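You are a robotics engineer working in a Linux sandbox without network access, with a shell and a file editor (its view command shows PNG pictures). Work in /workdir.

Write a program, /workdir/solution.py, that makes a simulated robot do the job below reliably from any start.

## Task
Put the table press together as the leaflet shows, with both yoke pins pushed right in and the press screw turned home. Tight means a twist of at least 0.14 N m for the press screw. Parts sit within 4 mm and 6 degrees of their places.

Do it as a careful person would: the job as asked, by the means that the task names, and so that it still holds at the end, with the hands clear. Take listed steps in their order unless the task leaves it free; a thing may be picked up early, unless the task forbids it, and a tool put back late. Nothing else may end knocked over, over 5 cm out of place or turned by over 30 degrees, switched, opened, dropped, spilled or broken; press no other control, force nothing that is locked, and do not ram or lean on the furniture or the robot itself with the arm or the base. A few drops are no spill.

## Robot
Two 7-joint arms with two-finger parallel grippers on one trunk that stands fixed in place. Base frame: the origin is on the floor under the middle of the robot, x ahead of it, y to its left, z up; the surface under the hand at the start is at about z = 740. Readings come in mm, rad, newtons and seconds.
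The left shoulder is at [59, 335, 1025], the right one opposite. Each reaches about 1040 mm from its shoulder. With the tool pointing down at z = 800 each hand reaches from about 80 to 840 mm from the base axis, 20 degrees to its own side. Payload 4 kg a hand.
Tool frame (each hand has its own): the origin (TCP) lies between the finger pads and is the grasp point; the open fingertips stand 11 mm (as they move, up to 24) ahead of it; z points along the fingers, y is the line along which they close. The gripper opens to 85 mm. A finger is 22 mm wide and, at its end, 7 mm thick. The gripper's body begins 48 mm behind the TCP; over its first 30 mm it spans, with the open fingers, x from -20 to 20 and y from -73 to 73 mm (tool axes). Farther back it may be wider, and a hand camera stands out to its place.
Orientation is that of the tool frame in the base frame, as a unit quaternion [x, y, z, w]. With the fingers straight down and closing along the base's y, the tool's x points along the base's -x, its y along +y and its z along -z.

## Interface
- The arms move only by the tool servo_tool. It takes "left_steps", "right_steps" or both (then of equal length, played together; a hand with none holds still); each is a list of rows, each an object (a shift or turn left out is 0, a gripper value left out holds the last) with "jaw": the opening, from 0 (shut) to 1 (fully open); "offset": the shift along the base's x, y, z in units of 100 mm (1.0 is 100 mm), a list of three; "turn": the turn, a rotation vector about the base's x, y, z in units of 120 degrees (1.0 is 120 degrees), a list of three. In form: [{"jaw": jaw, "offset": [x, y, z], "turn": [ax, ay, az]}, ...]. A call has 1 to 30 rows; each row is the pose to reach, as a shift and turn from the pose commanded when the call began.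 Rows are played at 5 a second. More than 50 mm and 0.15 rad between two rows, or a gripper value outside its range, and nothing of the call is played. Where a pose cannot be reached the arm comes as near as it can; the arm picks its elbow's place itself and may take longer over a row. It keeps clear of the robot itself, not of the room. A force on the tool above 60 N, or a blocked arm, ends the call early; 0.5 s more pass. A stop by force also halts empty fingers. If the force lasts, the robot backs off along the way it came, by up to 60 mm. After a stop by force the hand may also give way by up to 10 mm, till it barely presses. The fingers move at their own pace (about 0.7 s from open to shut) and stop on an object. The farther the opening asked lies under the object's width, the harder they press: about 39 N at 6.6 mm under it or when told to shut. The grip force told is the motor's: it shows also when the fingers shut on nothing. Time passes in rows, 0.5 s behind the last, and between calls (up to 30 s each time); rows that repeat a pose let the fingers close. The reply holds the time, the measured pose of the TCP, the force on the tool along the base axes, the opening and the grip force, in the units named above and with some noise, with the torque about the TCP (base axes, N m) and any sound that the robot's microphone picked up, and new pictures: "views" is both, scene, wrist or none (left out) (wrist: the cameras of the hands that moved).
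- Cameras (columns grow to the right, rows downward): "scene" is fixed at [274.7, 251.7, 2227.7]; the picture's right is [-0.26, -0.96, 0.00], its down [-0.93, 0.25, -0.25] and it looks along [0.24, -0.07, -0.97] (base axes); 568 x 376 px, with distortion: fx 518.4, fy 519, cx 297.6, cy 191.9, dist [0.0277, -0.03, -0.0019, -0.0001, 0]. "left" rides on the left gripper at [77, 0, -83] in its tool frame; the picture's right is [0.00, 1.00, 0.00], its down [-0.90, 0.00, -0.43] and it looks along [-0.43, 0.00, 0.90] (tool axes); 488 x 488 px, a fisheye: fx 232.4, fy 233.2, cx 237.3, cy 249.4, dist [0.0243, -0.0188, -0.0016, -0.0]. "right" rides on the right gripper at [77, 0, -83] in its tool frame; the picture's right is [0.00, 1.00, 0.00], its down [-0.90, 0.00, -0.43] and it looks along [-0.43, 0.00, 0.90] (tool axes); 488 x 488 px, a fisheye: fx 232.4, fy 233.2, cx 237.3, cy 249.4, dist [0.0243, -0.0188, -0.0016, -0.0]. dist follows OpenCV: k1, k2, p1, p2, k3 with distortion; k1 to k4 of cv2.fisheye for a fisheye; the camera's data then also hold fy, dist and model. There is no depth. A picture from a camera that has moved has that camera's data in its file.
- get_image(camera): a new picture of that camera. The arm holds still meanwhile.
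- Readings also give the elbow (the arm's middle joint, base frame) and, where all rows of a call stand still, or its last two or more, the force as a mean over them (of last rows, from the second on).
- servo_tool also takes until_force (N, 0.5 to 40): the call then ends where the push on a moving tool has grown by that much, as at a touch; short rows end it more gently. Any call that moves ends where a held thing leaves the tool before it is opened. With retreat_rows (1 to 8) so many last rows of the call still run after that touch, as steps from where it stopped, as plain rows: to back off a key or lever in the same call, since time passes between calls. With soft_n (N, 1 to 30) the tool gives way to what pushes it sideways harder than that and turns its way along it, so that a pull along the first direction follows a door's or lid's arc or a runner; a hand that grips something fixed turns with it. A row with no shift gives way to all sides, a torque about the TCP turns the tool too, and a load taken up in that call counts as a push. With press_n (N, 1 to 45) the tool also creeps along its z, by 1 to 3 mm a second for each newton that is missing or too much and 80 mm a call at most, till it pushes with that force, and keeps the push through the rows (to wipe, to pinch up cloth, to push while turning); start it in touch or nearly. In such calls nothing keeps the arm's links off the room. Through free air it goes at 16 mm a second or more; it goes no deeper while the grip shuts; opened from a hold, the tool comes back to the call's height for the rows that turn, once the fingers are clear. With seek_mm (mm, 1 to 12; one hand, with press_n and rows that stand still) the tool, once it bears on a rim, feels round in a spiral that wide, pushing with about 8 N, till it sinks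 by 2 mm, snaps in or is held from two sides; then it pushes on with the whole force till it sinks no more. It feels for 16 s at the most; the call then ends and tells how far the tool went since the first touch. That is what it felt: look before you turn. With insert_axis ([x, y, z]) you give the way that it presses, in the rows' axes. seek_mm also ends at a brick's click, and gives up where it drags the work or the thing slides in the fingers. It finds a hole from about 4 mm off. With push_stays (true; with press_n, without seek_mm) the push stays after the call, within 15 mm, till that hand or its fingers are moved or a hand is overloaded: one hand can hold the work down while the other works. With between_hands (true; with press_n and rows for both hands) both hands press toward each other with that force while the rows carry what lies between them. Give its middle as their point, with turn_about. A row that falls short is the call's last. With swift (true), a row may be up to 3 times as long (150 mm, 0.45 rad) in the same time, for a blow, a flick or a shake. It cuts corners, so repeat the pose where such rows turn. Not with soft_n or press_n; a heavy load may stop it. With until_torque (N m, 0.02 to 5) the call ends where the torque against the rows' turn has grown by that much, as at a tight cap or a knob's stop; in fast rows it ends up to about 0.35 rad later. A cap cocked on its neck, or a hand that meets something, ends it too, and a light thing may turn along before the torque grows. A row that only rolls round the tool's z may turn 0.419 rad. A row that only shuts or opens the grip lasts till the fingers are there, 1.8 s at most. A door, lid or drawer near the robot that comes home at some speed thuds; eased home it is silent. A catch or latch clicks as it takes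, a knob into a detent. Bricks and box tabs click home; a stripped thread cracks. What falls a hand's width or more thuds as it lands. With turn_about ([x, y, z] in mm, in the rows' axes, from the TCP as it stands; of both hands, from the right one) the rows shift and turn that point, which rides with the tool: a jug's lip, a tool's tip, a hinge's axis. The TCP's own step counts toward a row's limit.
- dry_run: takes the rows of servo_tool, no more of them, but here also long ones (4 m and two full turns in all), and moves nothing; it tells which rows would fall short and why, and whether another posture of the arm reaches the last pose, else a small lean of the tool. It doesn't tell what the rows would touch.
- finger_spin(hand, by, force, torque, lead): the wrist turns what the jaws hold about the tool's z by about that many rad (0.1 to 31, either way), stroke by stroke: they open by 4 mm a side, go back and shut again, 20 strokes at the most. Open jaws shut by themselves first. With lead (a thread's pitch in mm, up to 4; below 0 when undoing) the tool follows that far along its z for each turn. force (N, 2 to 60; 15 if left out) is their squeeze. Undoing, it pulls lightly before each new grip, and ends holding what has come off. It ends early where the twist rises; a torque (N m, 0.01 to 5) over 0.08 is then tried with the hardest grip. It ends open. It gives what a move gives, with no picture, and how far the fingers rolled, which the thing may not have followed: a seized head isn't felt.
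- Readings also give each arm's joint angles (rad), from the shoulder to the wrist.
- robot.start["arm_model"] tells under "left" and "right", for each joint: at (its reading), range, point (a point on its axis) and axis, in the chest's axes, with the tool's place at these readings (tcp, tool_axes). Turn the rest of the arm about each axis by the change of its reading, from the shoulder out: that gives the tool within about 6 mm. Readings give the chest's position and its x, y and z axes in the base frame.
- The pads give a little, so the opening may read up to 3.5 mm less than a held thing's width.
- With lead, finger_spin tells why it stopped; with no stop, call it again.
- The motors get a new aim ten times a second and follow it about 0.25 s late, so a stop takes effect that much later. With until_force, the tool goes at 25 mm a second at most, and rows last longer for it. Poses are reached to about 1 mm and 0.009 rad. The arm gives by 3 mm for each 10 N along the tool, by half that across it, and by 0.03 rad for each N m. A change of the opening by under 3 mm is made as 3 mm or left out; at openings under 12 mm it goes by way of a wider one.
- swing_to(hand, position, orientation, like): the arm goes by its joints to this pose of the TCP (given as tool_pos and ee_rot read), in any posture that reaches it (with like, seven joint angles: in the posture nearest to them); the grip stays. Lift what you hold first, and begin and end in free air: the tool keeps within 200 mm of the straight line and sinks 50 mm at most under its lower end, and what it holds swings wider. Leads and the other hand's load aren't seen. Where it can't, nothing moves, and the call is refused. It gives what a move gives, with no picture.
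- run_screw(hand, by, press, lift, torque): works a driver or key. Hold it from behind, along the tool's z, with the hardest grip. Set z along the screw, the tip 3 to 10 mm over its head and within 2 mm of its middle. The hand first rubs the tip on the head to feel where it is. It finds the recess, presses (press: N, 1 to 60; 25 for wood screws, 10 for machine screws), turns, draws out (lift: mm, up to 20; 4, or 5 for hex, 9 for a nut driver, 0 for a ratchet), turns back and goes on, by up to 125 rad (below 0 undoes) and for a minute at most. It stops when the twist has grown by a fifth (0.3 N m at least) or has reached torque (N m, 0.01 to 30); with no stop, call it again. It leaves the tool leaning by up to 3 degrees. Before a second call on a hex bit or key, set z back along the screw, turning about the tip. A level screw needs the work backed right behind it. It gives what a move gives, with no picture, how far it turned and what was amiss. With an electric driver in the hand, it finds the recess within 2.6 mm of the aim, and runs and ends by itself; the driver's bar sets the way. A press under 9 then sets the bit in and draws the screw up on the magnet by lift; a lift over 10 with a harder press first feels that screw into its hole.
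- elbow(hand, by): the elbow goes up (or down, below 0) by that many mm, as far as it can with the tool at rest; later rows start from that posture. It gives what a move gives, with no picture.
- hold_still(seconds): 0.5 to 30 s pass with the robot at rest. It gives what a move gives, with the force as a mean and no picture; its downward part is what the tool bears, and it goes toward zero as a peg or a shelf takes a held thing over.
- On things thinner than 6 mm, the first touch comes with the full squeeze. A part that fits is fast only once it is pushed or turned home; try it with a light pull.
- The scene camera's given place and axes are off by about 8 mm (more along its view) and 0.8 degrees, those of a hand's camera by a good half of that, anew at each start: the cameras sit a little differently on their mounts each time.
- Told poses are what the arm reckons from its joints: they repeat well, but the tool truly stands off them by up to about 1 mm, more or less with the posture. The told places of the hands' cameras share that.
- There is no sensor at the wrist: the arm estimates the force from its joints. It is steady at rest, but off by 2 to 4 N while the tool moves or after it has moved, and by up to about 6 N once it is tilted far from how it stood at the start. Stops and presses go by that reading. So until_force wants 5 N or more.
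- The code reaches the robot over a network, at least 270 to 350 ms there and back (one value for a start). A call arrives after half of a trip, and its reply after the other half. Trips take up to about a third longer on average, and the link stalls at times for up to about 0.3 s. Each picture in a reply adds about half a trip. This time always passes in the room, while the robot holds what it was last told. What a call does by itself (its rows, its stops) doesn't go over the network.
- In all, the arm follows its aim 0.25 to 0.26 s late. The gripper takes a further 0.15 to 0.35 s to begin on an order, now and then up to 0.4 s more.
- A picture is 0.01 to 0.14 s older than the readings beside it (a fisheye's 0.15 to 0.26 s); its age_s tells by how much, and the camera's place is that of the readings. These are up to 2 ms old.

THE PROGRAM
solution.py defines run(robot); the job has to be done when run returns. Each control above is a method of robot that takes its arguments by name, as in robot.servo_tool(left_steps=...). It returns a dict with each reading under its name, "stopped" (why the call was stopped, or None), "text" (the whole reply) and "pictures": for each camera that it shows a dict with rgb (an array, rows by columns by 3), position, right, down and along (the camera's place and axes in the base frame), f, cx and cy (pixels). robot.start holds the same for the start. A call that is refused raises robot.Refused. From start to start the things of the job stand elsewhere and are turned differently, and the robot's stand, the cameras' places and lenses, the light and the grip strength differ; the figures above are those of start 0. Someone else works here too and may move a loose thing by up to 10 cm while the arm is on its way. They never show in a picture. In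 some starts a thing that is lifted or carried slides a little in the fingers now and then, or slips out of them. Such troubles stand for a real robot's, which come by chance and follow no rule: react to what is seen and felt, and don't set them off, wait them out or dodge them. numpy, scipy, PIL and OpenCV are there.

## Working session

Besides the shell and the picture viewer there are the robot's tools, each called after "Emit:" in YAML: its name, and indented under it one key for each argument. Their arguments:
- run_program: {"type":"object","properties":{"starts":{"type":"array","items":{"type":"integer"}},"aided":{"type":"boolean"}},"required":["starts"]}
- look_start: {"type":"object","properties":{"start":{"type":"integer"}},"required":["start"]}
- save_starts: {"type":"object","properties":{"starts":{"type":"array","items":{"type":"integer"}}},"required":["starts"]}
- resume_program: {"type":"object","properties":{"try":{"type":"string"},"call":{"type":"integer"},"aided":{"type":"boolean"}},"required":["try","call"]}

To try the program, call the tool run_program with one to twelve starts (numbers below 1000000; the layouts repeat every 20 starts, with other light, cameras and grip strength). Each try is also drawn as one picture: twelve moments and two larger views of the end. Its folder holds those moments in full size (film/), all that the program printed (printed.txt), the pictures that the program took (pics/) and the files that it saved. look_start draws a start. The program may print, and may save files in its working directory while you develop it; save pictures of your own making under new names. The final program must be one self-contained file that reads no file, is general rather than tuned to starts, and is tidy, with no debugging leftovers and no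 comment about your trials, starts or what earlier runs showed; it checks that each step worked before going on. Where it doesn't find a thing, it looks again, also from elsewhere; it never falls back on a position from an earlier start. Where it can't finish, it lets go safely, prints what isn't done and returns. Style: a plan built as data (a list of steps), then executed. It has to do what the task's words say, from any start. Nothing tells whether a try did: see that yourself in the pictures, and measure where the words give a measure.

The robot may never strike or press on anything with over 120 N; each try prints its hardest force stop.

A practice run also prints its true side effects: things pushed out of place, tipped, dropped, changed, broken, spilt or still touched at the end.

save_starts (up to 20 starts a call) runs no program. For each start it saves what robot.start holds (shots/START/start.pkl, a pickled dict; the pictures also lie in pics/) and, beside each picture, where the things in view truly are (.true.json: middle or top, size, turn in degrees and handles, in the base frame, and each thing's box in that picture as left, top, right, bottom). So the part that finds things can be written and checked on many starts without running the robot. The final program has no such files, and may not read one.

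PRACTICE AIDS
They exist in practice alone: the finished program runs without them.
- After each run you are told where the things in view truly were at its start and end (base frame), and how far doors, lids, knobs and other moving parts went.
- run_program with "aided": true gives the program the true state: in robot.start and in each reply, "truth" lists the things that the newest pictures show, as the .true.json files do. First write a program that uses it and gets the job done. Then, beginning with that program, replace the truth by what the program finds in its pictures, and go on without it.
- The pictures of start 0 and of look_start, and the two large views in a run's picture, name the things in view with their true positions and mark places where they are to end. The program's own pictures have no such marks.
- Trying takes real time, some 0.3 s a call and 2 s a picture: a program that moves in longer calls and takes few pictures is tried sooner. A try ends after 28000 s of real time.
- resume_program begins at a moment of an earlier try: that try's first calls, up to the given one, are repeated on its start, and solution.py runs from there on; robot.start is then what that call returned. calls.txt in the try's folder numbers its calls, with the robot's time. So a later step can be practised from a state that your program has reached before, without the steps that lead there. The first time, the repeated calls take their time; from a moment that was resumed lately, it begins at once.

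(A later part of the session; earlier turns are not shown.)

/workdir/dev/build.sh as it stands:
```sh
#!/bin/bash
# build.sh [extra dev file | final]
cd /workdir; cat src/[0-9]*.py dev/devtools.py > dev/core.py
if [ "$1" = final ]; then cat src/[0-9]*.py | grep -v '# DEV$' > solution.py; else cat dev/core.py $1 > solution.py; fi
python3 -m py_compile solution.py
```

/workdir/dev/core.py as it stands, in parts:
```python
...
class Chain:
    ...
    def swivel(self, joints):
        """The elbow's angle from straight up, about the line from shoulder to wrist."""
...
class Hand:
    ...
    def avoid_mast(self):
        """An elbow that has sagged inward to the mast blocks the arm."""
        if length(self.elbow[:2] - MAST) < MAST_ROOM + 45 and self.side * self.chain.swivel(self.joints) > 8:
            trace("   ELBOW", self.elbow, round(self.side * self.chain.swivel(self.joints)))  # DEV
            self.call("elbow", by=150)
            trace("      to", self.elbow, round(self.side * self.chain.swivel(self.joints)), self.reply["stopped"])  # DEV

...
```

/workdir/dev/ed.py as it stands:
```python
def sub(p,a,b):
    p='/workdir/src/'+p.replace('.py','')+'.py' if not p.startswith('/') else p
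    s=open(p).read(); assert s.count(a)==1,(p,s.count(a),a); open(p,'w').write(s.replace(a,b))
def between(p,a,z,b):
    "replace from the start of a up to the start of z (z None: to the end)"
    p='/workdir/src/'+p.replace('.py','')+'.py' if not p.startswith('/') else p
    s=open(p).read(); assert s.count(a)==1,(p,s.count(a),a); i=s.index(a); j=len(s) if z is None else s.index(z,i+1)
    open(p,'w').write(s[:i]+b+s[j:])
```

Emit:
run_program:
  starts: [124,125,126,127,128,129,130,131,132,133,134,135]

```text
start 124: the program ran to its end; ended at 1508 s after 600 calls; force stops 0; side effects: none; picture: runs/031_start124/film.png
truly, at the start (base frame, mm): oak stave middle [437.0, 416.0, 796.0], turned -94.0 degrees; oak stave middle [479.0, 413.0, 796.0], turned -94.0 degrees; oak stave middle [521.0, 410.0, 796.0], turned -94.0 degrees; oak stave middle [563.0, 407.0, 796.0], turned -94.0 degrees; oak stave middle [605.0, 404.0, 796.0], turned -94.0 degrees; oak stave middle [646.0, 401.0, 796.0], turned -94.0 degrees; oak stave middle [380.0, -11.0, 796.0], turned -80.0 degrees; oak stave middle [422.0, -4.0, 796.0], turned -80.0 degrees; oak stave middle [463.0, 4.0, 796.0], turned -80.0 degrees; oak stave middle [504.0, 11.0, 796.0], turned -80.0 degrees; oak stave middle [546.0, 18.0, 796.0], turned -80.0 degrees; oak stave middle [587.0, 26.0, 796.0], turned -80.0 degrees; yoke pin middle [459.0, -87.0, 758.0], turned -82.0 degrees; yoke pin middle [465.0, -131.0, 758.0], turned -82.0 degrees; top hoop middle [408.0, 617.0, 749.0], turned -153.0 degrees; pressing plate middle [608.0, 540.0, 787.0], turned -109.0 degrees
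truly, at the end (base frame, mm): oak stave middle [522.0, 275.0, 835.0], turned -30.0 degrees; oak stave middle [554.0, 220.0, 835.0], turned 90.0 degrees; oak stave middle [545.0, 188.0, 835.0], turned 60.0 degrees; oak stave middle [490.0, 284.0, 835.0], turned 180.0 degrees; oak stave middle [490.0, 156.0, 835.0], turned 180.0 degrees; oak stave middle [458.0, 164.0, 835.0], turned 150.0 degrees; oak stave middle [426.0, 220.0, 835.0], turned -90.0 degrees; oak stave middle [434.0, 188.0, 835.0], turned -60.0 degrees; oak stave middle [434.0, 252.0, 835.0], turned -120.0 degrees; yoke pin middle [473.0, 336.0, 786.0], turned -90.0 degrees; yoke pin middle [472.0, 104.0, 786.0], turned -88.0 degrees; top hoop middle [490.0, 220.0, 879.0], turned -62.0 degrees; pressing plate middle [490.0, 222.0, 854.0], turned -109.0 degrees; press yoke middle [490.0, 220.0, 858.0], turned 90.0 degrees; press screw middle [490.0, 220.0, 942.0], turned 143.0 degrees; slotted block middle [542.0, 408.0, 752.0], turned -94.0 degrees
stand stave 1 in a slot: the stave slipped out of the left hand
the press is assembled

start 125: the program ran to its end; ended at 1286 s after 536 calls; force stops 0; side effects: none; picture: runs/031_start125/film.png
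truly, at the start (base frame, mm): oak stave middle [369.0, 265.0, 796.0], turned -88.0 degrees; oak stave middle [411.0, 267.0, 796.0], turned -88.0 degrees; oak stave middle [453.0, 269.0, 796.0], turned -88.0 degrees; oak stave middle [495.0, 271.0, 796.0], turned -88.0 degrees; oak stave middle [537.0, 272.0, 796.0], turned -88.0 degrees; oak stave middle [579.0, 274.0, 796.0], turned -88.0 degrees; oak stave middle [417.0, -142.0, 796.0], turned -95.0 degrees; oak stave middle [459.0, -145.0, 796.0], turned -95.0 degrees; oak stave middle [501.0, -149.0, 796.0], turned -95.0 degrees; oak stave middle [543.0, -152.0, 796.0], turned -95.0 degrees; oak stave middle [585.0, -155.0, 796.0], turned -95.0 degrees; oak stave middle [626.0, -159.0, 796.0], turned -95.0 degrees; yoke pin middle [400.0, -238.0, 758.0], turned -99.0 degrees; yoke pin middle [393.0, -281.0, 758.0], turned -99.0 degrees; top hoop middle [552.0, 440.0, 749.0], turned 160.0 degrees; pressing plate middle [626.0, 77.0, 787.0], turned 104.0 degrees
truly, at the end (base frame, mm): oak stave middle [545.0, 38.0, 835.0], turned 60.0 degrees; oak stave middle [522.0, 125.0, 835.0], turned -31.0 degrees; oak stave middle [554.0, 70.0, 835.0], turned -90.0 degrees; oak stave middle [490.0, 6.0, 835.0], turned 0.0 degrees; oak stave middle [434.0, 38.0, 835.0], turned 120.0 degrees; oak stave middle [458.0, 126.0, 835.0], turned -150.0 degrees; oak stave middle [458.0, 14.0, 835.0], turned 150.0 degrees; oak stave middle [426.0, 70.0, 835.0], turned -90.0 degrees; oak stave middle [434.0, 102.0, 835.0], turned 60.0 degrees; oak stave middle [490.0, 134.0, 835.0], turned 180.0 degrees; yoke pin middle [473.0, -45.0, 786.0], turned -90.0 degrees; yoke pin middle [473.0, 186.0, 786.0], turned -90.0 degrees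; top hoop middle [490.0, 70.0, 879.0], turned -142.0 degrees; pressing plate middle [491.0, 71.0, 854.0], turned 15.0 degrees; press yoke middle [490.0, 70.0, 858.0], turned 90.0 degrees; press screw middle [490.0, 70.0, 942.0], turned -78.0 degrees
the press is assembled

start 126: the program ran to its end; ended at 1407 s after 584 calls; force stops 0; side effects: none; picture: runs/031_start126/film.png
truly, at the start (base frame, mm): oak stave middle [414.0, 464.0, 796.0], turned -100.0 degrees; oak stave middle [455.0, 457.0, 796.0], turned -100.0 degrees; oak stave middle [496.0, 449.0, 796.0], turned -100.0 degrees; oak stave middle [538.0, 442.0, 796.0], turned -100.0 degrees; oak stave middle [579.0, 435.0, 796.0], turned -100.0 degrees; oak stave middle [620.0, 427.0, 796.0], turned -100.0 degrees; oak stave middle [423.0, 2.0, 796.0], turned -87.0 degrees; oak stave middle [465.0, 5.0, 796.0], turned -87.0 degrees; oak stave middle [507.0, 7.0, 796.0], turned -87.0 degrees; oak stave middle [549.0, 9.0, 796.0], turned -87.0 degrees; oak stave middle [591.0, 11.0, 796.0], turned -87.0 degrees; oak stave middle [633.0, 13.0, 796.0], turned -87.0 degrees; yoke pin middle [467.0, -92.0, 758.0], turned -110.0 degrees; yoke pin middle [451.0, -133.0, 758.0], turned -110.0 degrees; top hoop middle [440.0, 671.0, 749.0], turned 130.0 degrees; pressing plate middle [663.0, 258.0, 787.0], turned 76.0 degrees
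truly, at the end (base frame, mm): oak stave middle [545.0, 188.0, 835.0], turned 60.0 degrees; oak stave middle [522.0, 165.0, 835.0], turned 30.0 degrees; oak stave middle [490.0, 156.0, 835.0], turned 180.0 degrees; oak stave middle [545.0, 252.0, 835.0], turned -60.0 degrees; oak stave middle [554.0, 220.0, 835.0], turned 90.0 degrees; oak stave middle [458.0, 165.0, 835.0], turned -31.0 degrees; yoke pin middle [472.0, 105.0, 786.0], turned -91.0 degrees; yoke pin middle [472.0, 337.0, 786.0], turned -93.0 degrees; top hoop middle [491.0, 220.0, 879.0], turned 129.0 degrees; pressing plate middle [490.0, 220.0, 854.0], turned -13.0 degrees; press yoke middle [490.0, 220.0, 858.0], turned 90.0 degrees; press screw middle [490.0, 220.0, 942.0], turned -58.0 degrees; slotted block middle [517.0, 446.0, 752.0], turned -100.0 degrees
put the hoop over the staves: the hoop is not where it was
the press is assembled

start 127: the program ran to its end; ended at 1435 s after 603 calls; force stops 0; side effects: none; picture: runs/031_start127/film.png
truly, at the start (base frame, mm): oak stave middle [505.0, 386.0, 796.0], turned -94.0 degrees; oak stave middle [547.0, 384.0, 796.0], turned -94.0 degrees; oak stave middle [589.0, 381.0, 796.0], turned -94.0 degrees; oak stave middle [631.0, 378.0, 796.0], turned -94.0 degrees; oak stave middle [673.0, 375.0, 796.0], turned -94.0 degrees; oak stave middle [715.0, 373.0, 796.0], turned -94.0 degrees; oak stave middle [470.0, -51.0, 796.0], turned -91.0 degrees; oak stave middle [512.0, -52.0, 796.0], turned -91.0 degrees; oak stave middle [553.0, -53.0, 796.0], turned -91.0 degrees; oak stave middle [595.0, -54.0, 796.0], turned -91.0 degrees; oak stave middle [637.0, -55.0, 796.0], turned -91.0 degrees; oak stave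 middle [679.0, -56.0, 796.0], turned -91.0 degrees; yoke pin middle [535.0, -147.0, 758.0], turned -117.0 degrees; yoke pin middle [515.0, -187.0, 758.0], turned -117.0 degrees; top hoop middle [572.0, 554.0, 749.0], turned 122.0 degrees; pressing plate middle [762.0, 564.0, 787.0], turned -104.0 degrees
truly, at the end (base frame, mm): oak stave middle [534.0, 202.0, 835.0], turned -120.0 degrees; oak stave middle [590.0, 234.0, 835.0], turned 0.0 degrees; oak stave middle [622.0, 225.0, 835.0], turned -30.0 degrees; oak stave middle [622.0, 115.0, 835.0], turned 30.0 degrees; oak stave middle [654.0, 170.0, 835.0], turned 90.0 degrees; oak stave middle [590.0, 106.0, 835.0], turned -1.0 degrees; oak stave middle [645.0, 138.0, 835.0], turned 60.0 degrees; oak stave middle [645.0, 202.0, 835.0], turned -59.0 degrees; oak stave middle [558.0, 226.0, 835.0], turned -150.0 degrees; yoke pin middle [573.0, 55.0, 786.0], turned -90.0 degrees; yoke pin middle [573.0, 286.0, 786.0], turned -90.0 degrees; top hoop middle [590.0, 171.0, 879.0], turned 152.0 degrees; pressing plate middle [592.0, 170.0, 854.0], turned 62.0 degrees; press yoke middle [590.0, 170.0, 859.0], turned 90.0 degrees; press screw middle [590.0, 170.0, 942.0], turned -149.0 degrees; slotted block middle [610.0, 380.0, 752.0], turned -94.0 degrees
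the stave slipped out of the left hand: feeling whether it fell into its place
the press is assembled

start 128: the program ran to its end; ended at 1333 s after 559 calls; force stops 0; side effects: none; picture: runs/031_start128/film.png
truly, at the start (base frame, mm): oak stave middle [422.0, 277.0, 796.0], turned -91.0 degrees; oak stave middle [464.0, 276.0, 796.0], turned -91.0 degrees; oak stave middle [506.0, 276.0, 796.0], turned -91.0 degrees; oak stave middle [548.0, 275.0, 796.0], turned -91.0 degrees; oak stave middle [590.0, 275.0, 796.0], turned -91.0 degrees; oak stave middle [632.0, 274.0, 796.0], turned -91.0 degrees; oak stave middle [452.0, -170.0, 796.0], turned -92.0 degrees; oak stave middle [494.0, -172.0, 796.0], turned -92.0 degrees; oak stave middle [536.0, -173.0, 796.0], turned -92.0 degrees; oak stave middle [578.0, -175.0, 796.0], turned -92.0 degrees; oak stave middle [620.0, -177.0, 796.0], turned -92.0 degrees; oak stave middle [662.0, -178.0, 796.0], turned -92.0 degrees; yoke pin middle [463.0, -259.0, 758.0], turned -112.0 degrees; yoke pin middle [447.0, -300.0, 758.0], turned -112.0 degrees; top hoop middle [442.0, 446.0, 749.0], turned 101.0 degrees; pressing plate middle [651.0, 477.0, 787.0], turned 55.0 degrees
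truly, at the end (base frame, mm): oak stave middle [596.0, 52.0, 835.0], turned -60.0 degrees; oak stave middle [485.0, -12.0, 835.0], turned -60.0 degrees; oak stave middle [508.0, -35.0, 835.0], turned -30.0 degrees; oak stave middle [604.0, 20.0, 835.0], turned -90.0 degrees; oak stave middle [540.0, -44.0, 835.0], turned 0.0 degrees; oak stave middle [540.0, 84.0, 835.0], turned -180.0 degrees; oak stave middle [484.0, 52.0, 835.0], turned 60.0 degrees; oak stave middle [572.0, -35.0, 835.0], turned 30.0 degrees; oak stave middle [595.0, -12.0, 835.0], turned 60.0 degrees; oak stave middle [476.0, 20.0, 835.0], turned 89.0 degrees; oak stave middle [508.0, 75.0, 835.0], turned 30.0 degrees; yoke pin middle [523.0, 136.0, 786.0], turned -89.0 degrees; yoke pin middle [523.0, -96.0, 786.0], turned -90.0 degrees; top hoop middle [541.0, 20.0, 879.0], turned -110.0 degrees; pressing plate middle [541.0, 20.0, 854.0], turned -36.0 degrees; press yoke middle [540.0, 20.0, 858.0], turned 90.0 degrees
the press is assembled

start 129: the program ran to its end; ended at 1306 s after 543 calls; force stops 0; side effects: none; picture: runs/031_start129/film.png
truly, at the start (base frame, mm): oak stave middle [372.0, 270.0, 796.0], turned -78.0 degrees; oak stave middle [413.0, 279.0, 796.0], turned -78.0 degrees; oak stave middle [454.0, 288.0, 796.0], turned -78.0 degrees; oak stave middle [495.0, 297.0, 796.0], turned -78.0 degrees; oak stave middle [536.0, 306.0, 796.0], turned -78.0 degrees; oak stave middle [577.0, 315.0, 796.0], turned -78.0 degrees; oak stave middle [350.0, -127.0, 796.0], turned -88.0 degrees; oak stave middle [392.0, -125.0, 796.0], turned -88.0 degrees; oak stave middle [434.0, -123.0, 796.0], turned -88.0 degrees; oak stave middle [476.0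, -122.0, 796.0], turned -88.0 degrees; oak stave middle [518.0, -120.0, 796.0], turned -88.0 degrees; oak stave middle [560.0, -118.0, 796.0], turned -88.0 degrees; yoke pin middle [366.0, -228.0, 758.0], turned -115.0 degrees; yoke pin middle [348.0, -268.0, 758.0], turned -115.0 degrees; top hoop middle [387.0, 538.0, 749.0], turned 33.0 degrees; pressing plate middle [643.0, 460.0, 787.0], turned 47.0 degrees
truly, at the end (base frame, mm): oak stave middle [385.0, 38.0, 835.0], turned -60.0 degrees; oak stave middle [495.0, 102.0, 835.0], turned -60.0 degrees; oak stave middle [495.0, 38.0, 835.0], turned 60.0 degrees; oak stave middle [440.0, 6.0, 835.0], turned 0.0 degrees; oak stave middle [504.0, 70.0, 835.0], turned -90.0 degrees; oak stave middle [385.0, 102.0, 835.0], turned -120.0 degrees; oak stave middle [376.0, 70.0, 835.0], turned -90.0 degrees; oak stave middle [440.0, 134.0, 835.0], turned 180.0 degrees; yoke pin middle [423.0, -45.0, 786.0], turned -90.0 degrees; yoke pin middle [423.0, 186.0, 786.0], turned -91.0 degrees; top hoop middle [441.0, 69.0, 879.0], turned -27.0 degrees; pressing plate middle [440.0, 70.0, 854.0], turned -42.0 degrees; press yoke middle [440.0, 70.0, 858.0], turned 90.0 degrees; press screw middle [440.0, 70.0, 942.0], turned -168.0 degrees; yoke stand middle [463.0, -392.0, 755.0], turned -9.0 degrees
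the press is assembled

start 130: the program ran to its end; ended at 1338 s after 562 calls; force stops 0; side effects: none; picture: runs/031_start130/film.png
truly, at the start (base frame, mm): oak stave middle [439.0, 388.0, 796.0], turned -119.0 degrees; oak stave middle [476.0, 368.0, 796.0], turned -119.0 degrees; oak stave middle [513.0, 347.0, 796.0], turned -119.0 degrees; oak stave middle [549.0, 327.0, 796.0], turned -119.0 degrees; oak stave middle [586.0, 307.0, 796.0], turned -119.0 degrees; oak stave middle [623.0, 286.0, 796.0], turned -119.0 degrees; oak stave middle [409.0, -96.0, 796.0], turned -87.0 degrees; oak stave middle [451.0, -94.0, 796.0], turned -87.0 degrees; oak stave middle [493.0, -91.0, 796.0], turned -87.0 degrees; oak stave middle [535.0, -89.0, 796.0], turned -87.0 degrees; oak stave middle [577.0, -87.0, 796.0], turned -87.0 degrees; oak stave middle [619.0, -84.0, 796.0], turned -87.0 degrees; yoke pin middle [341.0, -170.0, 758.0], turned -81.0 degrees; yoke pin middle [347.0, -213.0, 758.0], turned -81.0 degrees; top hoop middle [418.0, 546.0, 749.0], turned 19.0 degrees; pressing plate middle [611.0, 540.0, 787.0], turned -171.0 degrees
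truly, at the end (base frame, mm): oak stave middle [385.0, 152.0, 835.0], turned 61.0 degrees; oak stave middle [408.0, 176.0, 835.0], turned -149.0 degrees; oak stave middle [495.0, 88.0, 835.0], turned 60.0 degrees; oak stave middle [440.0, 184.0, 835.0], turned 0.0 degrees; oak stave middle [504.0, 120.0, 835.0], turned -90.0 degrees; oak stave middle [440.0, 56.0, 835.0], turned 0.0 degrees; oak stave middle [472.0, 175.0, 835.0], turned -30.0 degrees; oak stave middle [408.0, 65.0, 835.0], turned 149.0 degrees; oak stave middle [376.0, 120.0, 835.0], turned 91.0 degrees; oak stave middle [495.0, 152.0, 835.0], turned 120.0 degrees; oak stave middle [385.0, 88.0, 835.0], turned -61.0 degrees; yoke pin middle [423.0, 236.0, 786.0], turned -89.0 degrees; yoke pin middle [423.0, 5.0, 786.0], turned -90.0 degrees; top hoop middle [441.0, 120.0, 879.0], turned 80.0 degrees; pressing plate middle [439.0, 120.0, 854.0], turned -172.0 degrees; press yoke middle [440.0, 121.0, 858.0], turned 90.0 degrees
the press is assembled

start 131: the program ran to its end; ended at 1326 s after 566 calls; force stops 0; side effects: none; picture: runs/031_start131/film.png
truly, at the start (base frame, mm): oak stave middle [392.0, 360.0, 796.0], turned -88.0 degrees; oak stave middle [434.0, 362.0, 796.0], turned -88.0 degrees; oak stave middle [476.0, 364.0, 796.0], turned -88.0 degrees; oak stave middle [518.0, 365.0, 796.0], turned -88.0 degrees; oak stave middle [560.0, 367.0, 796.0], turned -88.0 degrees; oak stave middle [602.0, 368.0, 796.0], turned -88.0 degrees; oak stave middle [375.0, -33.0, 796.0], turned -89.0 degrees; oak stave middle [417.0, -32.0, 796.0], turned -89.0 degrees; oak stave middle [459.0, -31.0, 796.0], turned -89.0 degrees; oak stave middle [501.0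, -30.0, 796.0], turned -89.0 degrees; oak stave middle [543.0, -29.0, 796.0], turned -89.0 degrees; oak stave middle [585.0, -28.0, 796.0], turned -89.0 degrees; yoke pin middle [478.0, -119.0, 758.0], turned -103.0 degrees; yoke pin middle [468.0, -161.0, 758.0], turned -103.0 degrees; top hoop middle [435.0, 551.0, 749.0], turned -73.0 degrees; pressing plate middle [621.0, 537.0, 787.0], turned 158.0 degrees
truly, at the end (base frame, mm): oak stave middle [522.0, 226.0, 835.0], turned -30.0 degrees; oak stave middle [554.0, 170.0, 835.0], turned 90.0 degrees; oak stave middle [545.0, 202.0, 835.0], turned -60.0 degrees; oak stave middle [545.0, 138.0, 835.0], turned 60.0 degrees; oak stave middle [490.0, 234.0, 835.0], turned 0.0 degrees; oak stave middle [458.0, 115.0, 835.0], turned 150.0 degrees; oak stave middle [490.0, 106.0, 835.0], turned 180.0 degrees; oak stave middle [522.0, 114.0, 835.0], turned -150.0 degrees; oak stave middle [426.0, 170.0, 835.0], turned -90.0 degrees; oak stave middle [435.0, 138.0, 835.0], turned 120.0 degrees; yoke pin middle [473.0, 285.0, 786.0], turned -90.0 degrees; yoke pin middle [472.0, 54.0, 786.0], turned -91.0 degrees; top hoop middle [491.0, 169.0, 879.0], turned -103.0 degrees; pressing plate middle [490.0, 169.0, 854.0], turned 159.0 degrees; press yoke middle [490.0, 170.0, 859.0], turned 90.0 degrees; press screw middle [490.0, 170.0, 942.0], turned -170.0 degrees
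the press is assembled

start 132: the program ran to its end; ended at 1454 s after 587 calls; force stops 0; side effects: none; picture: runs/031_start132/film.png
truly, at the start (base frame, mm): oak stave middle [471.0, 295.0, 796.0], turned -76.0 degrees; oak stave middle [511.0, 305.0, 796.0], turned -76.0 degrees; oak stave middle [552.0, 315.0, 796.0], turned -76.0 degrees; oak stave middle [593.0, 326.0, 796.0], turned -76.0 degrees; oak stave middle [634.0, 336.0, 796.0], turned -76.0 degrees; oak stave middle [674.0, 346.0, 796.0], turned -76.0 degrees; oak stave middle [467.0, -135.0, 796.0], turned -84.0 degrees; oak stave middle [509.0, -131.0, 796.0], turned -84.0 degrees; oak stave middle [551.0, -127.0, 796.0], turned -84.0 degrees; oak stave middle [593.0, -122.0, 796.0], turned -84.0 degrees; oak stave middle [634.0, -118.0, 796.0], turned -84.0 degrees; oak stave middle [676.0, -114.0, 796.0], turned -84.0 degrees; yoke pin middle [555.0, -233.0, 758.0], turned -100.0 degrees; yoke pin middle [547.0, -276.0, 758.0], turned -100.0 degrees; top hoop middle [506.0, 541.0, 749.0], turned -118.0 degrees; pressing plate middle [724.0, 478.0, 787.0], turned 18.0 degrees
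truly, at the end (base frame, mm): oak stave middle [645.0, 102.0, 835.0], turned -60.0 degrees; oak stave middle [558.0, 126.0, 835.0], turned -150.0 degrees; oak stave middle [622.0, 15.0, 835.0], turned 30.0 degrees; oak stave middle [622.0, 125.0, 835.0], turned -30.0 degrees; oak stave middle [645.0, 38.0, 835.0], turned 60.0 degrees; oak stave middle [590.0, 134.0, 835.0], turned 0.0 degrees; oak stave middle [534.0, 102.0, 835.0], turned 60.0 degrees; oak stave middle [590.0, 6.0, 835.0], turned 0.0 degrees; oak stave middle [654.0, 70.0, 835.0], turned 90.0 degrees; oak stave middle [558.0, 15.0, 835.0], turned -29.0 degrees; yoke pin middle [573.0, 186.0, 786.0], turned -91.0 degrees; yoke pin middle [573.0, -46.0, 786.0], turned -90.0 degrees; top hoop middle [590.0, 70.0, 879.0], turned -59.0 degrees; pressing plate middle [590.0, 71.0, 854.0], turned 146.0 degrees; press yoke middle [590.0, 70.0, 858.0], turned 90.0 degrees; press screw middle [590.0, 70.0, 942.0], turned -153.0 degrees
put the pressing plate inside: the pressing plate slipped out of the left hand
the press is assembled

start 133: the program ran to its end; ended at 1413 s after 568 calls; force stops 0; side effects: none; picture: runs/031_start133/film.png
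truly, at the start (base frame, mm): oak stave middle [351.0, 382.0, 796.0], turned -94.0 degrees; oak stave middle [392.0, 379.0, 796.0], turned -94.0 degrees; oak stave middle [434.0, 376.0, 796.0], turned -94.0 degrees; oak stave middle [476.0, 373.0, 796.0], turned -94.0 degrees; oak stave middle [518.0, 369.0, 796.0], turned -94.0 degrees; oak stave middle [560.0, 366.0, 796.0], turned -94.0 degrees; oak stave middle [264.0, -16.0, 796.0], turned -90.0 degrees; oak stave middle [306.0, -16.0, 796.0], turned -90.0 degrees; oak stave middle [348.0, -16.0, 796.0], turned -90.0 degrees; oak stave middle [390.0, -17.0, 796.0], turned -90.0 degrees; oak stave middle [432.0, -17.0, 796.0], turned -90.0 degrees; oak stave middle [474.0, -18.0, 796.0], turned -90.0 degrees; yoke pin middle [337.0, -84.0, 758.0], turned -85.0 degrees; yoke pin middle [340.0, -128.0, 758.0], turned -85.0 degrees; top hoop middle [314.0, 600.0, 749.0], turned 1.0 degrees; pressing plate middle [476.0, 512.0, 787.0], turned 8.0 degrees
truly, at the end (base frame, mm): oak stave middle [358.0, 115.0, 835.0], turned -30.0 degrees; oak stave middle [445.0, 138.0, 835.0], turned 60.0 degrees; oak stave middle [422.0, 226.0, 835.0], turned -30.0 degrees; oak stave middle [445.0, 202.0, 835.0], turned -60.0 degrees; oak stave middle [422.0, 115.0, 835.0], turned 30.0 degrees; oak stave middle [390.0, 106.0, 835.0], turned 0.0 degrees; oak stave middle [390.0, 234.0, 835.0], turned 0.0 degrees; oak stave middle [335.0, 138.0, 835.0], turned -60.0 degrees; oak stave middle [326.0, 170.0, 835.0], turned -90.0 degrees; oak stave middle [334.0, 202.0, 835.0], turned -120.0 degrees; oak stave middle [358.0, 225.0, 835.0], turned -150.0 degrees; yoke pin middle [373.0, 286.0, 786.0], turned -91.0 degrees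; yoke pin middle [372.0, 54.0, 786.0], turned -89.0 degrees; top hoop middle [390.0, 170.0, 879.0], turned -29.0 degrees; pressing plate middle [389.0, 171.0, 854.0], turned -84.0 degrees; press yoke middle [390.0, 170.0, 858.0], turned 90.0 degrees
put the press screw into the nut: the press screw slipped out of the right hand
the press is assembled

start 134: the program ran to its end; ended at 1394 s after 556 calls; force stops 0; side effects: none; picture: runs/031_start134/film.png
truly, at the start (base frame, mm): oak stave middle [593.0, 258.0, 796.0], turned -88.0 degrees; oak stave middle [635.0, 260.0, 796.0], turned -88.0 degrees; oak stave middle [677.0, 262.0, 796.0], turned -88.0 degrees; oak stave middle [719.0, 263.0, 796.0], turned -88.0 degrees; oak stave middle [761.0, 265.0, 796.0], turned -88.0 degrees; oak stave middle [803.0, 267.0, 796.0], turned -88.0 degrees; oak stave middle [467.0, -163.0, 796.0], turned -86.0 degrees; oak stave middle [509.0, -161.0, 796.0], turned -86.0 degrees; oak stave middle [551.0, -158.0, 796.0], turned -86.0 degrees; oak stave middle [593.0, -155.0, 796.0], turned -86.0 degrees; oak stave middle [635.0, -152.0, 796.0], turned -86.0 degrees; oak stave middle [677.0, -149.0, 796.0], turned -86.0 degrees; yoke pin middle [567.0, -230.0, 758.0], turned -89.0 degrees; yoke pin middle [568.0, -274.0, 758.0], turned -89.0 degrees; top hoop middle [531.0, 496.0, 749.0], turned 155.0 degrees; pressing plate middle [733.0, 438.0, 787.0], turned 76.0 degrees
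truly, at the end (base frame, mm): oak stave middle [654.0, 70.0, 835.0], turned 90.0 degrees; oak stave middle [622.0, 14.0, 835.0], turned 30.0 degrees; oak stave middle [645.0, 38.0, 835.0], turned -120.0 degrees; oak stave middle [534.0, 102.0, 835.0], turned 60.0 degrees; oak stave middle [645.0, 102.0, 835.0], turned -60.0 degrees; oak stave middle [558.0, 15.0, 835.0], turned -30.0 degrees; oak stave middle [590.0, 6.0, 835.0], turned 0.0 degrees; yoke pin middle [572.0, 186.0, 786.0], turned -91.0 degrees; yoke pin middle [572.0, -46.0, 786.0], turned -89.0 degrees; top hoop middle [590.0, 70.0, 879.0], turned -147.0 degrees; pressing plate middle [591.0, 69.0, 854.0], turned -16.0 degrees; press yoke middle [590.0, 70.0, 858.0], turned 90.0 degrees; press screw middle [590.0, 70.0, 942.0], turned 82.0 degrees; yoke stand middle [613.0, -374.0, 755.0], turned -8.0 degrees
the press is assembled

start 135: the program ran to its end; ended at 1515 s after 632 calls; force stops 0; side effects: none; picture: runs/031_start135/film.png
truly, at the start (base frame, mm): oak stave middle [422.0, 358.0, 796.0], turned -80.0 degrees; oak stave middle [464.0, 365.0, 796.0], turned -80.0 degrees; oak stave middle [505.0, 372.0, 796.0], turned -80.0 degrees; oak stave middle [546.0, 379.0, 796.0], turned -80.0 degrees; oak stave middle [588.0, 386.0, 796.0], turned -80.0 degrees; oak stave middle [629.0, 393.0, 796.0], turned -80.0 degrees; oak stave middle [419.0, -67.0, 796.0], turned -92.0 degrees; oak stave middle [461.0, -69.0, 796.0], turned -92.0 degrees; oak stave middle [503.0, -70.0, 796.0], turned -92.0 degrees; oak stave middle [545.0, -72.0, 796.0], turned -92.0 degrees; oak stave middle [587.0, -73.0, 796.0], turned -92.0 degrees; oak stave middle [629.0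, -75.0, 796.0], turned -92.0 degrees; yoke pin middle [500.0, -178.0, 758.0], turned -59.0 degrees; yoke pin middle [523.0, -215.0, 758.0], turned -59.0 degrees; top hoop middle [639.0, 581.0, 749.0], turned -35.0 degrees; pressing plate middle [715.0, 115.0, 787.0], turned 157.0 degrees
truly, at the end (base frame, mm): oak stave middle [604.0, 120.0, 835.0], turned 90.0 degrees; oak stave middle [572.0, 176.0, 835.0], turned -30.0 degrees; oak stave middle [595.0, 152.0, 835.0], turned -60.0 degrees; oak stave middle [595.0, 88.0, 835.0], turned 60.0 degrees; oak stave middle [540.0, 184.0, 835.0], turned 1.0 degrees; oak stave middle [485.0, 152.0, 835.0], turned -120.0 degrees; oak stave middle [485.0, 88.0, 835.0], turned 120.0 degrees; oak stave middle [508.0, 65.0, 835.0], turned 150.0 degrees; oak stave middle [477.0, 120.0, 835.0], turned -90.0 degrees; yoke pin middle [523.0, 235.0, 786.0], turned -89.0 degrees; yoke pin middle [523.0, 4.0, 786.0], turned -90.0 degrees; top hoop middle [542.0, 120.0, 879.0], turned -65.0 degrees; pressing plate middle [540.0, 121.0, 854.0], turned 69.0 degrees; press yoke middle [540.0, 121.0, 858.0], turned 90.0 degrees; press screw middle [540.0, 121.0, 942.0], turned 175.0 degrees; slotted block middle [525.0, 375.0, 752.0], turned -80.0 degrees
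the press is assembled
```

```bash
cd /workdir; cp -r src bak/src_031; python3 dev/sumr.py 031 150 6; grep -h -A1 ELBOW runs/031*/trace.txt | head -30; for s in 128 130 133; do tail -6 runs/031_start$s/trace.txt | cut -c1-170; done; grep -B6 -A3 "SLIP AT SEAT" runs/031_start127/trace.txt | cut -c1-170
```

```text
== 031_start124 stave:0,1,1,1,1,1,1,1,1,1,1,1,1 hoop:1 plate:1 yoke:3 pin:1,1 screw:1 swings 0 strokes 26 free 1 [['1.15', '-0.02']]
    SLIP stave [567. 278. 966.] yaw 134 lean [0. 0.] from [646.01 400.56 796.  ]
    stray found stave [556. 318. 752.] [ 0.98 -0.14 -0.12]
    DETOUR stave left cost 233 44 w 26.0 take [596. 313. 768.] yaw 172 lean [-17.   1.] put [689. 222. 766.] yaw 90 lean [-0. 10.]
    stray found stave [689. 261. 746.] [-0. -1. -0.]
    DETOUR stave left cost 148 45 w 26.0 take [689. 310. 767.] yaw -90 lean [ -0. -35.] put [665. 275. 839.] yaw 135 lean [ 39. -39.]
    stray found stave [680. 259. 790.] [-0.  0.  1.]
== 031_start125 stave:1,1,1,1,1,1,1,1,1,1,1,1 hoop:1 plate:1 yoke:1 pin:4,1 screw:1 swings 0 strokes 25 free 0 [['0.75', '-0.09']]
== 031_start126 stave:1,1,3,3,3,1,1,1,1,1,3,3 hoop:0,1 plate:1 yoke:1 pin:3,3 screw:3 swings 0 strokes 24 free 0 [['0.43', '-0.06']]
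    T the hoop is not where it was
== 031_start127 stave:3,1,1,2,3,3,1,3,1,2,3,3 hoop:1 plate:1 yoke:1 pin:1,1 screw:10 swings 0 strokes 25 free 1 [['0.88', '0.01']]
    SLIP AT SEAT stave [591. 235. 928.] yaw 180 lean [ 0. -0.]
== 031_start128 stave:1,3,1,3,3,1,1,1,5,1,1,2 hoop:1 plate:1 yoke:1 pin:1,1 screw:1 swings 0 strokes 25 free 0 [['0.69', '0.08']]
== 031_start129 stave:1,1,1,3,3,1,1,1,1,1,1,1 hoop:1 plate:1 yoke:1 pin:1,1 screw:1 swings 0 strokes 25 free 0 [['0.59', '-0.16']]
== 031_start130 stave:1,1,1,1,1,1,2,3,1,2,1,3 hoop:1 plate:1 yoke:1 pin:1,1 screw:1 swings 0 strokes 25 free 0 [['0.64', '0.12']]
== 031_start131 stave:1,1,1,1,1,1,1,1,1,1,1,3 hoop:1 plate:1 yoke:1 pin:1,1 screw:11 swings 0 strokes 24 free 0 [['0.86', '-0.09']]
== 031_start132 stave:1,1,1,1,1,1,3,1,1,1,1,1 hoop:1 plate:0,1 yoke:1 pin:1,4 screw:1 swings 0 strokes 24 free 0 [['0.44', '0.06']]
    SLIP pressing plate [706. 424. 880.] yaw -177 lean [0. 0.] from [723.89 476.98 786.5 ]
    stray found pressing plate [720. 467. 787.] [-0.  0.  1.]
    DETOUR press screw left cost 291 88 w 11.6 take [ 841. -155.  768.] yaw 146 lean [ 37. -26.] put [749. 235. 768.] yaw 90 lean [  0. -45.]
    stray found press screw [747. 209. 753.] [ 0.01 -1.    0.  ]
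== 031_start133 stave:1,1,1,1,1,1,3,1,1,1,1,3 hoop:1 plate:1 yoke:1 pin:1,1 screw:0,2 swings 0 strokes 25 free 1 [['0.46', '0.04']]
    SLIP press screw [625. -38. 792.] yaw -66 lean [-3. 10.] from [621.61 -30.25 752.71]
    stray found press screw [618. -22. 753.] [ 0.61 -0.79  0.  ]
== 031_start134 stave:1,1,1,1,1,2,1,1,1,3,1,1 hoop:1 plate:1 yoke:1 pin:1,1 screw:1 swings 0 strokes 25 free 0 [['0.60', '0.03']]
    DETOUR press screw left cost 249 74 w 11.6 take [760. -78. 773.] yaw -130 lean [ 14. -13.] put [651. 409. 773.] yaw 180 lean [ -0. -20.]
    stray found press screw [661. 405. 753.] [ 1.  0. -0.]
== 031_start135 stave:1,1,2,1,1,1,1,6,6,6,1,6 hoop:1 plate:1 yoke:2 pin:4,1 screw:5 swings 0 strokes 24 free 2 [['0.73', '-0.17']]
   ELBOW [  61.   -73.1 1358.1] 9
      to [  61.   -73.1 1358.1] 9 None
--
   ELBOW [  61.   -73.1 1358.1] 9
      to [  61.   -73.1 1358.1] 9 None
   ELBOW [  61.   -75.8 1359.9] 9
      to [  60.   -75.1 1360. ] 9 None
   ELBOW [  60.9  -72.9 1358. ] 9
      to [  61.9  -74.2 1357.9] 9 None
   ELBOW [  58.9  -46.9 1336.1] 10
      to [  58.9  -46.9 1336.1] 10 None
--
   ELBOW [  61.1  -33.  1323. ] 10
      to [  61.1  -34.  1324.1] 10 None
   ELBOW [  61.1  -34.  1324.1] 10
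      to [  61.1  -34.  1324.1] 10 None
   ELBOW [  61.1  -34.  1324.1] 10
      to [  61.1  -34.  1324.1] 10 None
--
   ELBOW [ 101.8   -1.9 1279.1] 29
      to [ 205.1   61.9 1315.1] 4 None
--
   ELBOW [  60.  -59. 1347.] 25
      to [ 102.   -83.1 1362.9] 14 None
--
   ELBOW [  99.9  -69.  1353. ] 15
      to [ 126.1  -83.1 1359. ] 8 None
  stroke 25.9 [541.  20. 985.] yaw 135 lean [ 0. -0.] now 0.13 [-0.5  0.8  5. ] 0.141 None
  stroke 25.9 [540.  20. 984.] yaw 46 lean [ 1. -0.] now 0.24 [-0.3  0.4  6.3] 1.553 None
  stroke 25.7 [541.  20. 985.] yaw -148 lean [0. 0.] now -0.14 [-0.1  0.5  0.7] -1.072 stopped in row 3 (le
    tighten [540.  20. 984.] yaw -167 lean [0. 0.] 0.69 open 0.08
  press 0.2 [0.2 0.6 8.2]
END real 1848 cpu 70
  stroke 25.6 [440. 120. 985.] yaw -165 lean [0. 0.] now 0.10 [ 2.3 -1.1  5.7] -0.792 None
  stroke 25.6 [440. 120. 984.] yaw 106 lean [0. 0.] now 0.29 [ 2.  -2.2  5.2] 0.637 None
  stroke 26.0 [440. 119. 984.] yaw -77 lean [ 0. -0.] now -0.15 [ 2.  -3.5 -0.9] -2.206 stopped in row 2 (le
    tighten [440. 121. 984.] yaw -92 lean [-0.  0.] 0.64 open 0.12
  press -0.3 [ 2.1 -1.6  6.3]
END real 1816 cpu 70
  stroke 25.6 [390. 170. 984.] yaw 49 lean [ 0. -0.] now -0.05 [-0.1  0.6  4.7] 1.677 None
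  stroke 25.6 [391. 169. 984.] yaw 139 lean [ 0. -0.] now -0.17 [-1.6 -0.5  4.5] 0.188 None
  stroke 25.6 [390. 169. 984.] yaw 121 lean [0. 0.] now -0.15 [-2.7 -1.9  0.6] 0.485 stopped in row 3 (le
    tighten [390. 169. 984.] yaw 72 lean [0. 0.] 0.46 open 0.04
  press -0.1 [-1.5  1.5 11. ]
END real 1887 cpu 86
  hover [ 0.  -1.2 -0.4] 24.1 10.9 [ 0.13  0.59 -0.08  1.21  0.04  1.34 -0.21]
  base #36 0.98 189 [0.2 0.2 0.1] [ 0.1 -0.2 -0. ]
  peck [0. 0.] 7.1 then 7.5/21.6 [ 0.4 -0.8 -0.2] [-1.44  0.18 14.1 ]
  peck [1.4 0. ] 7.6 then 7.7/21.6 [ 1.5 -1.6 -0.1] [-2.05  0.27 13.9 ]
  peck [-1.4  0. ] -2.0
   STOP servo_tool stopped in row 1 (left hand): the held thing left the tool; the commanded pose is now the measured one
SLIP AT SEAT stave [591. 235. 928.] yaw 180 lean [ 0. -0.]
  press 0.3 [-1.3 -0.2  8.2]
STEP stand stave 9 in a slot 522 call 230
JOB stave left cost 31 0 w 11.0 take [513. -52. 844.] yaw 89 lean [0. 0.] put [646. 138. 883.] yaw -120 lean [-0. -0.]
```

View /workdir/runs/031_start133/film.png

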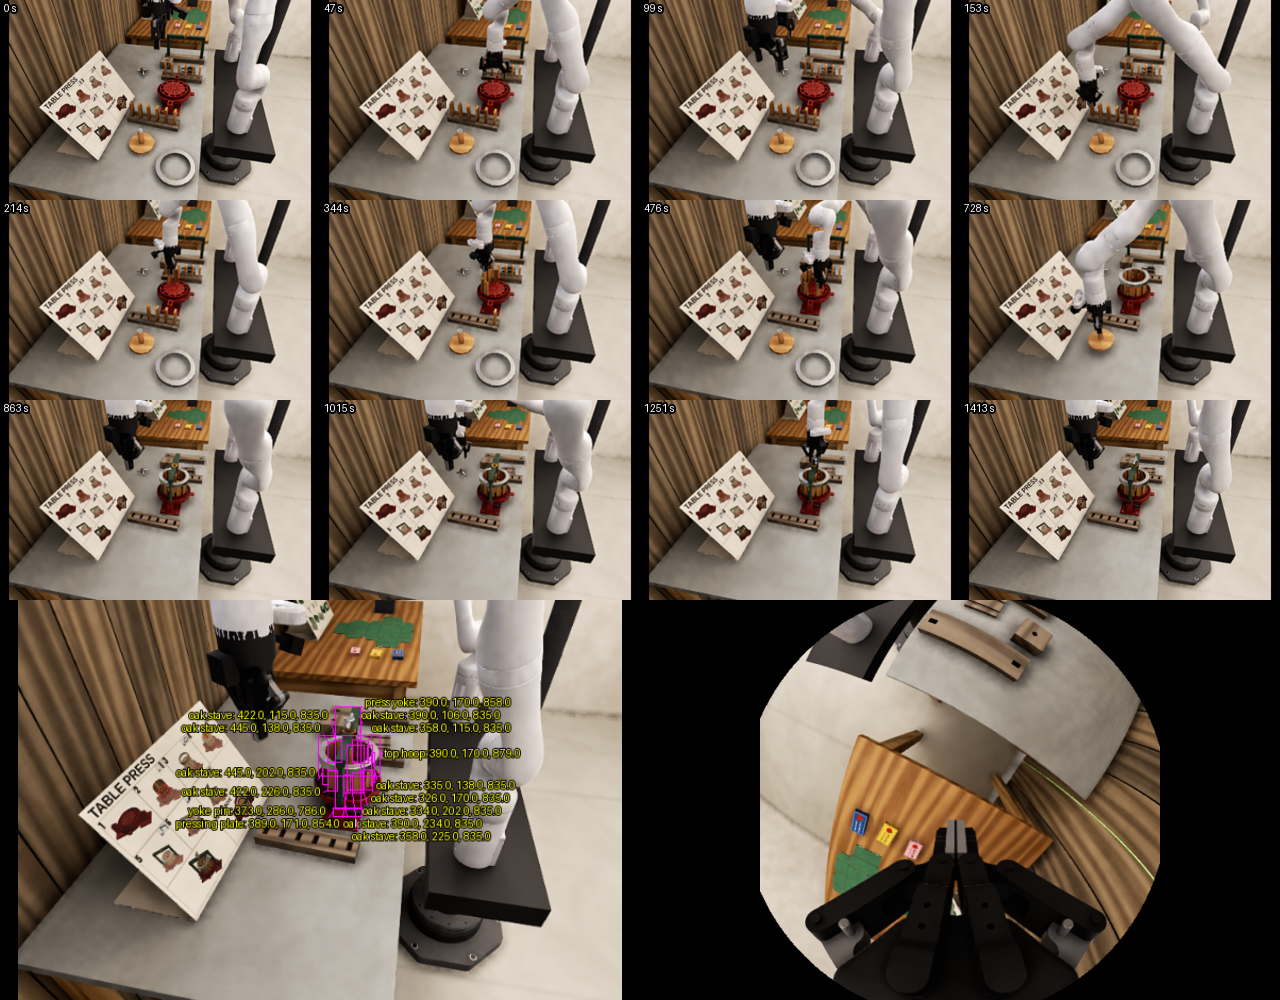

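```bash
cd /workdir && python3 - <<'E'
import sys; sys.path.insert(0,'dev')
from ed import *
sub('40_hand',"self.side * self.chain.swivel(self.joints) > 8:","self.side * self.chain.swivel(self.joints) > 12:")
E
dev/build.sh dev/inject.py && echo built
```

```text
built
```

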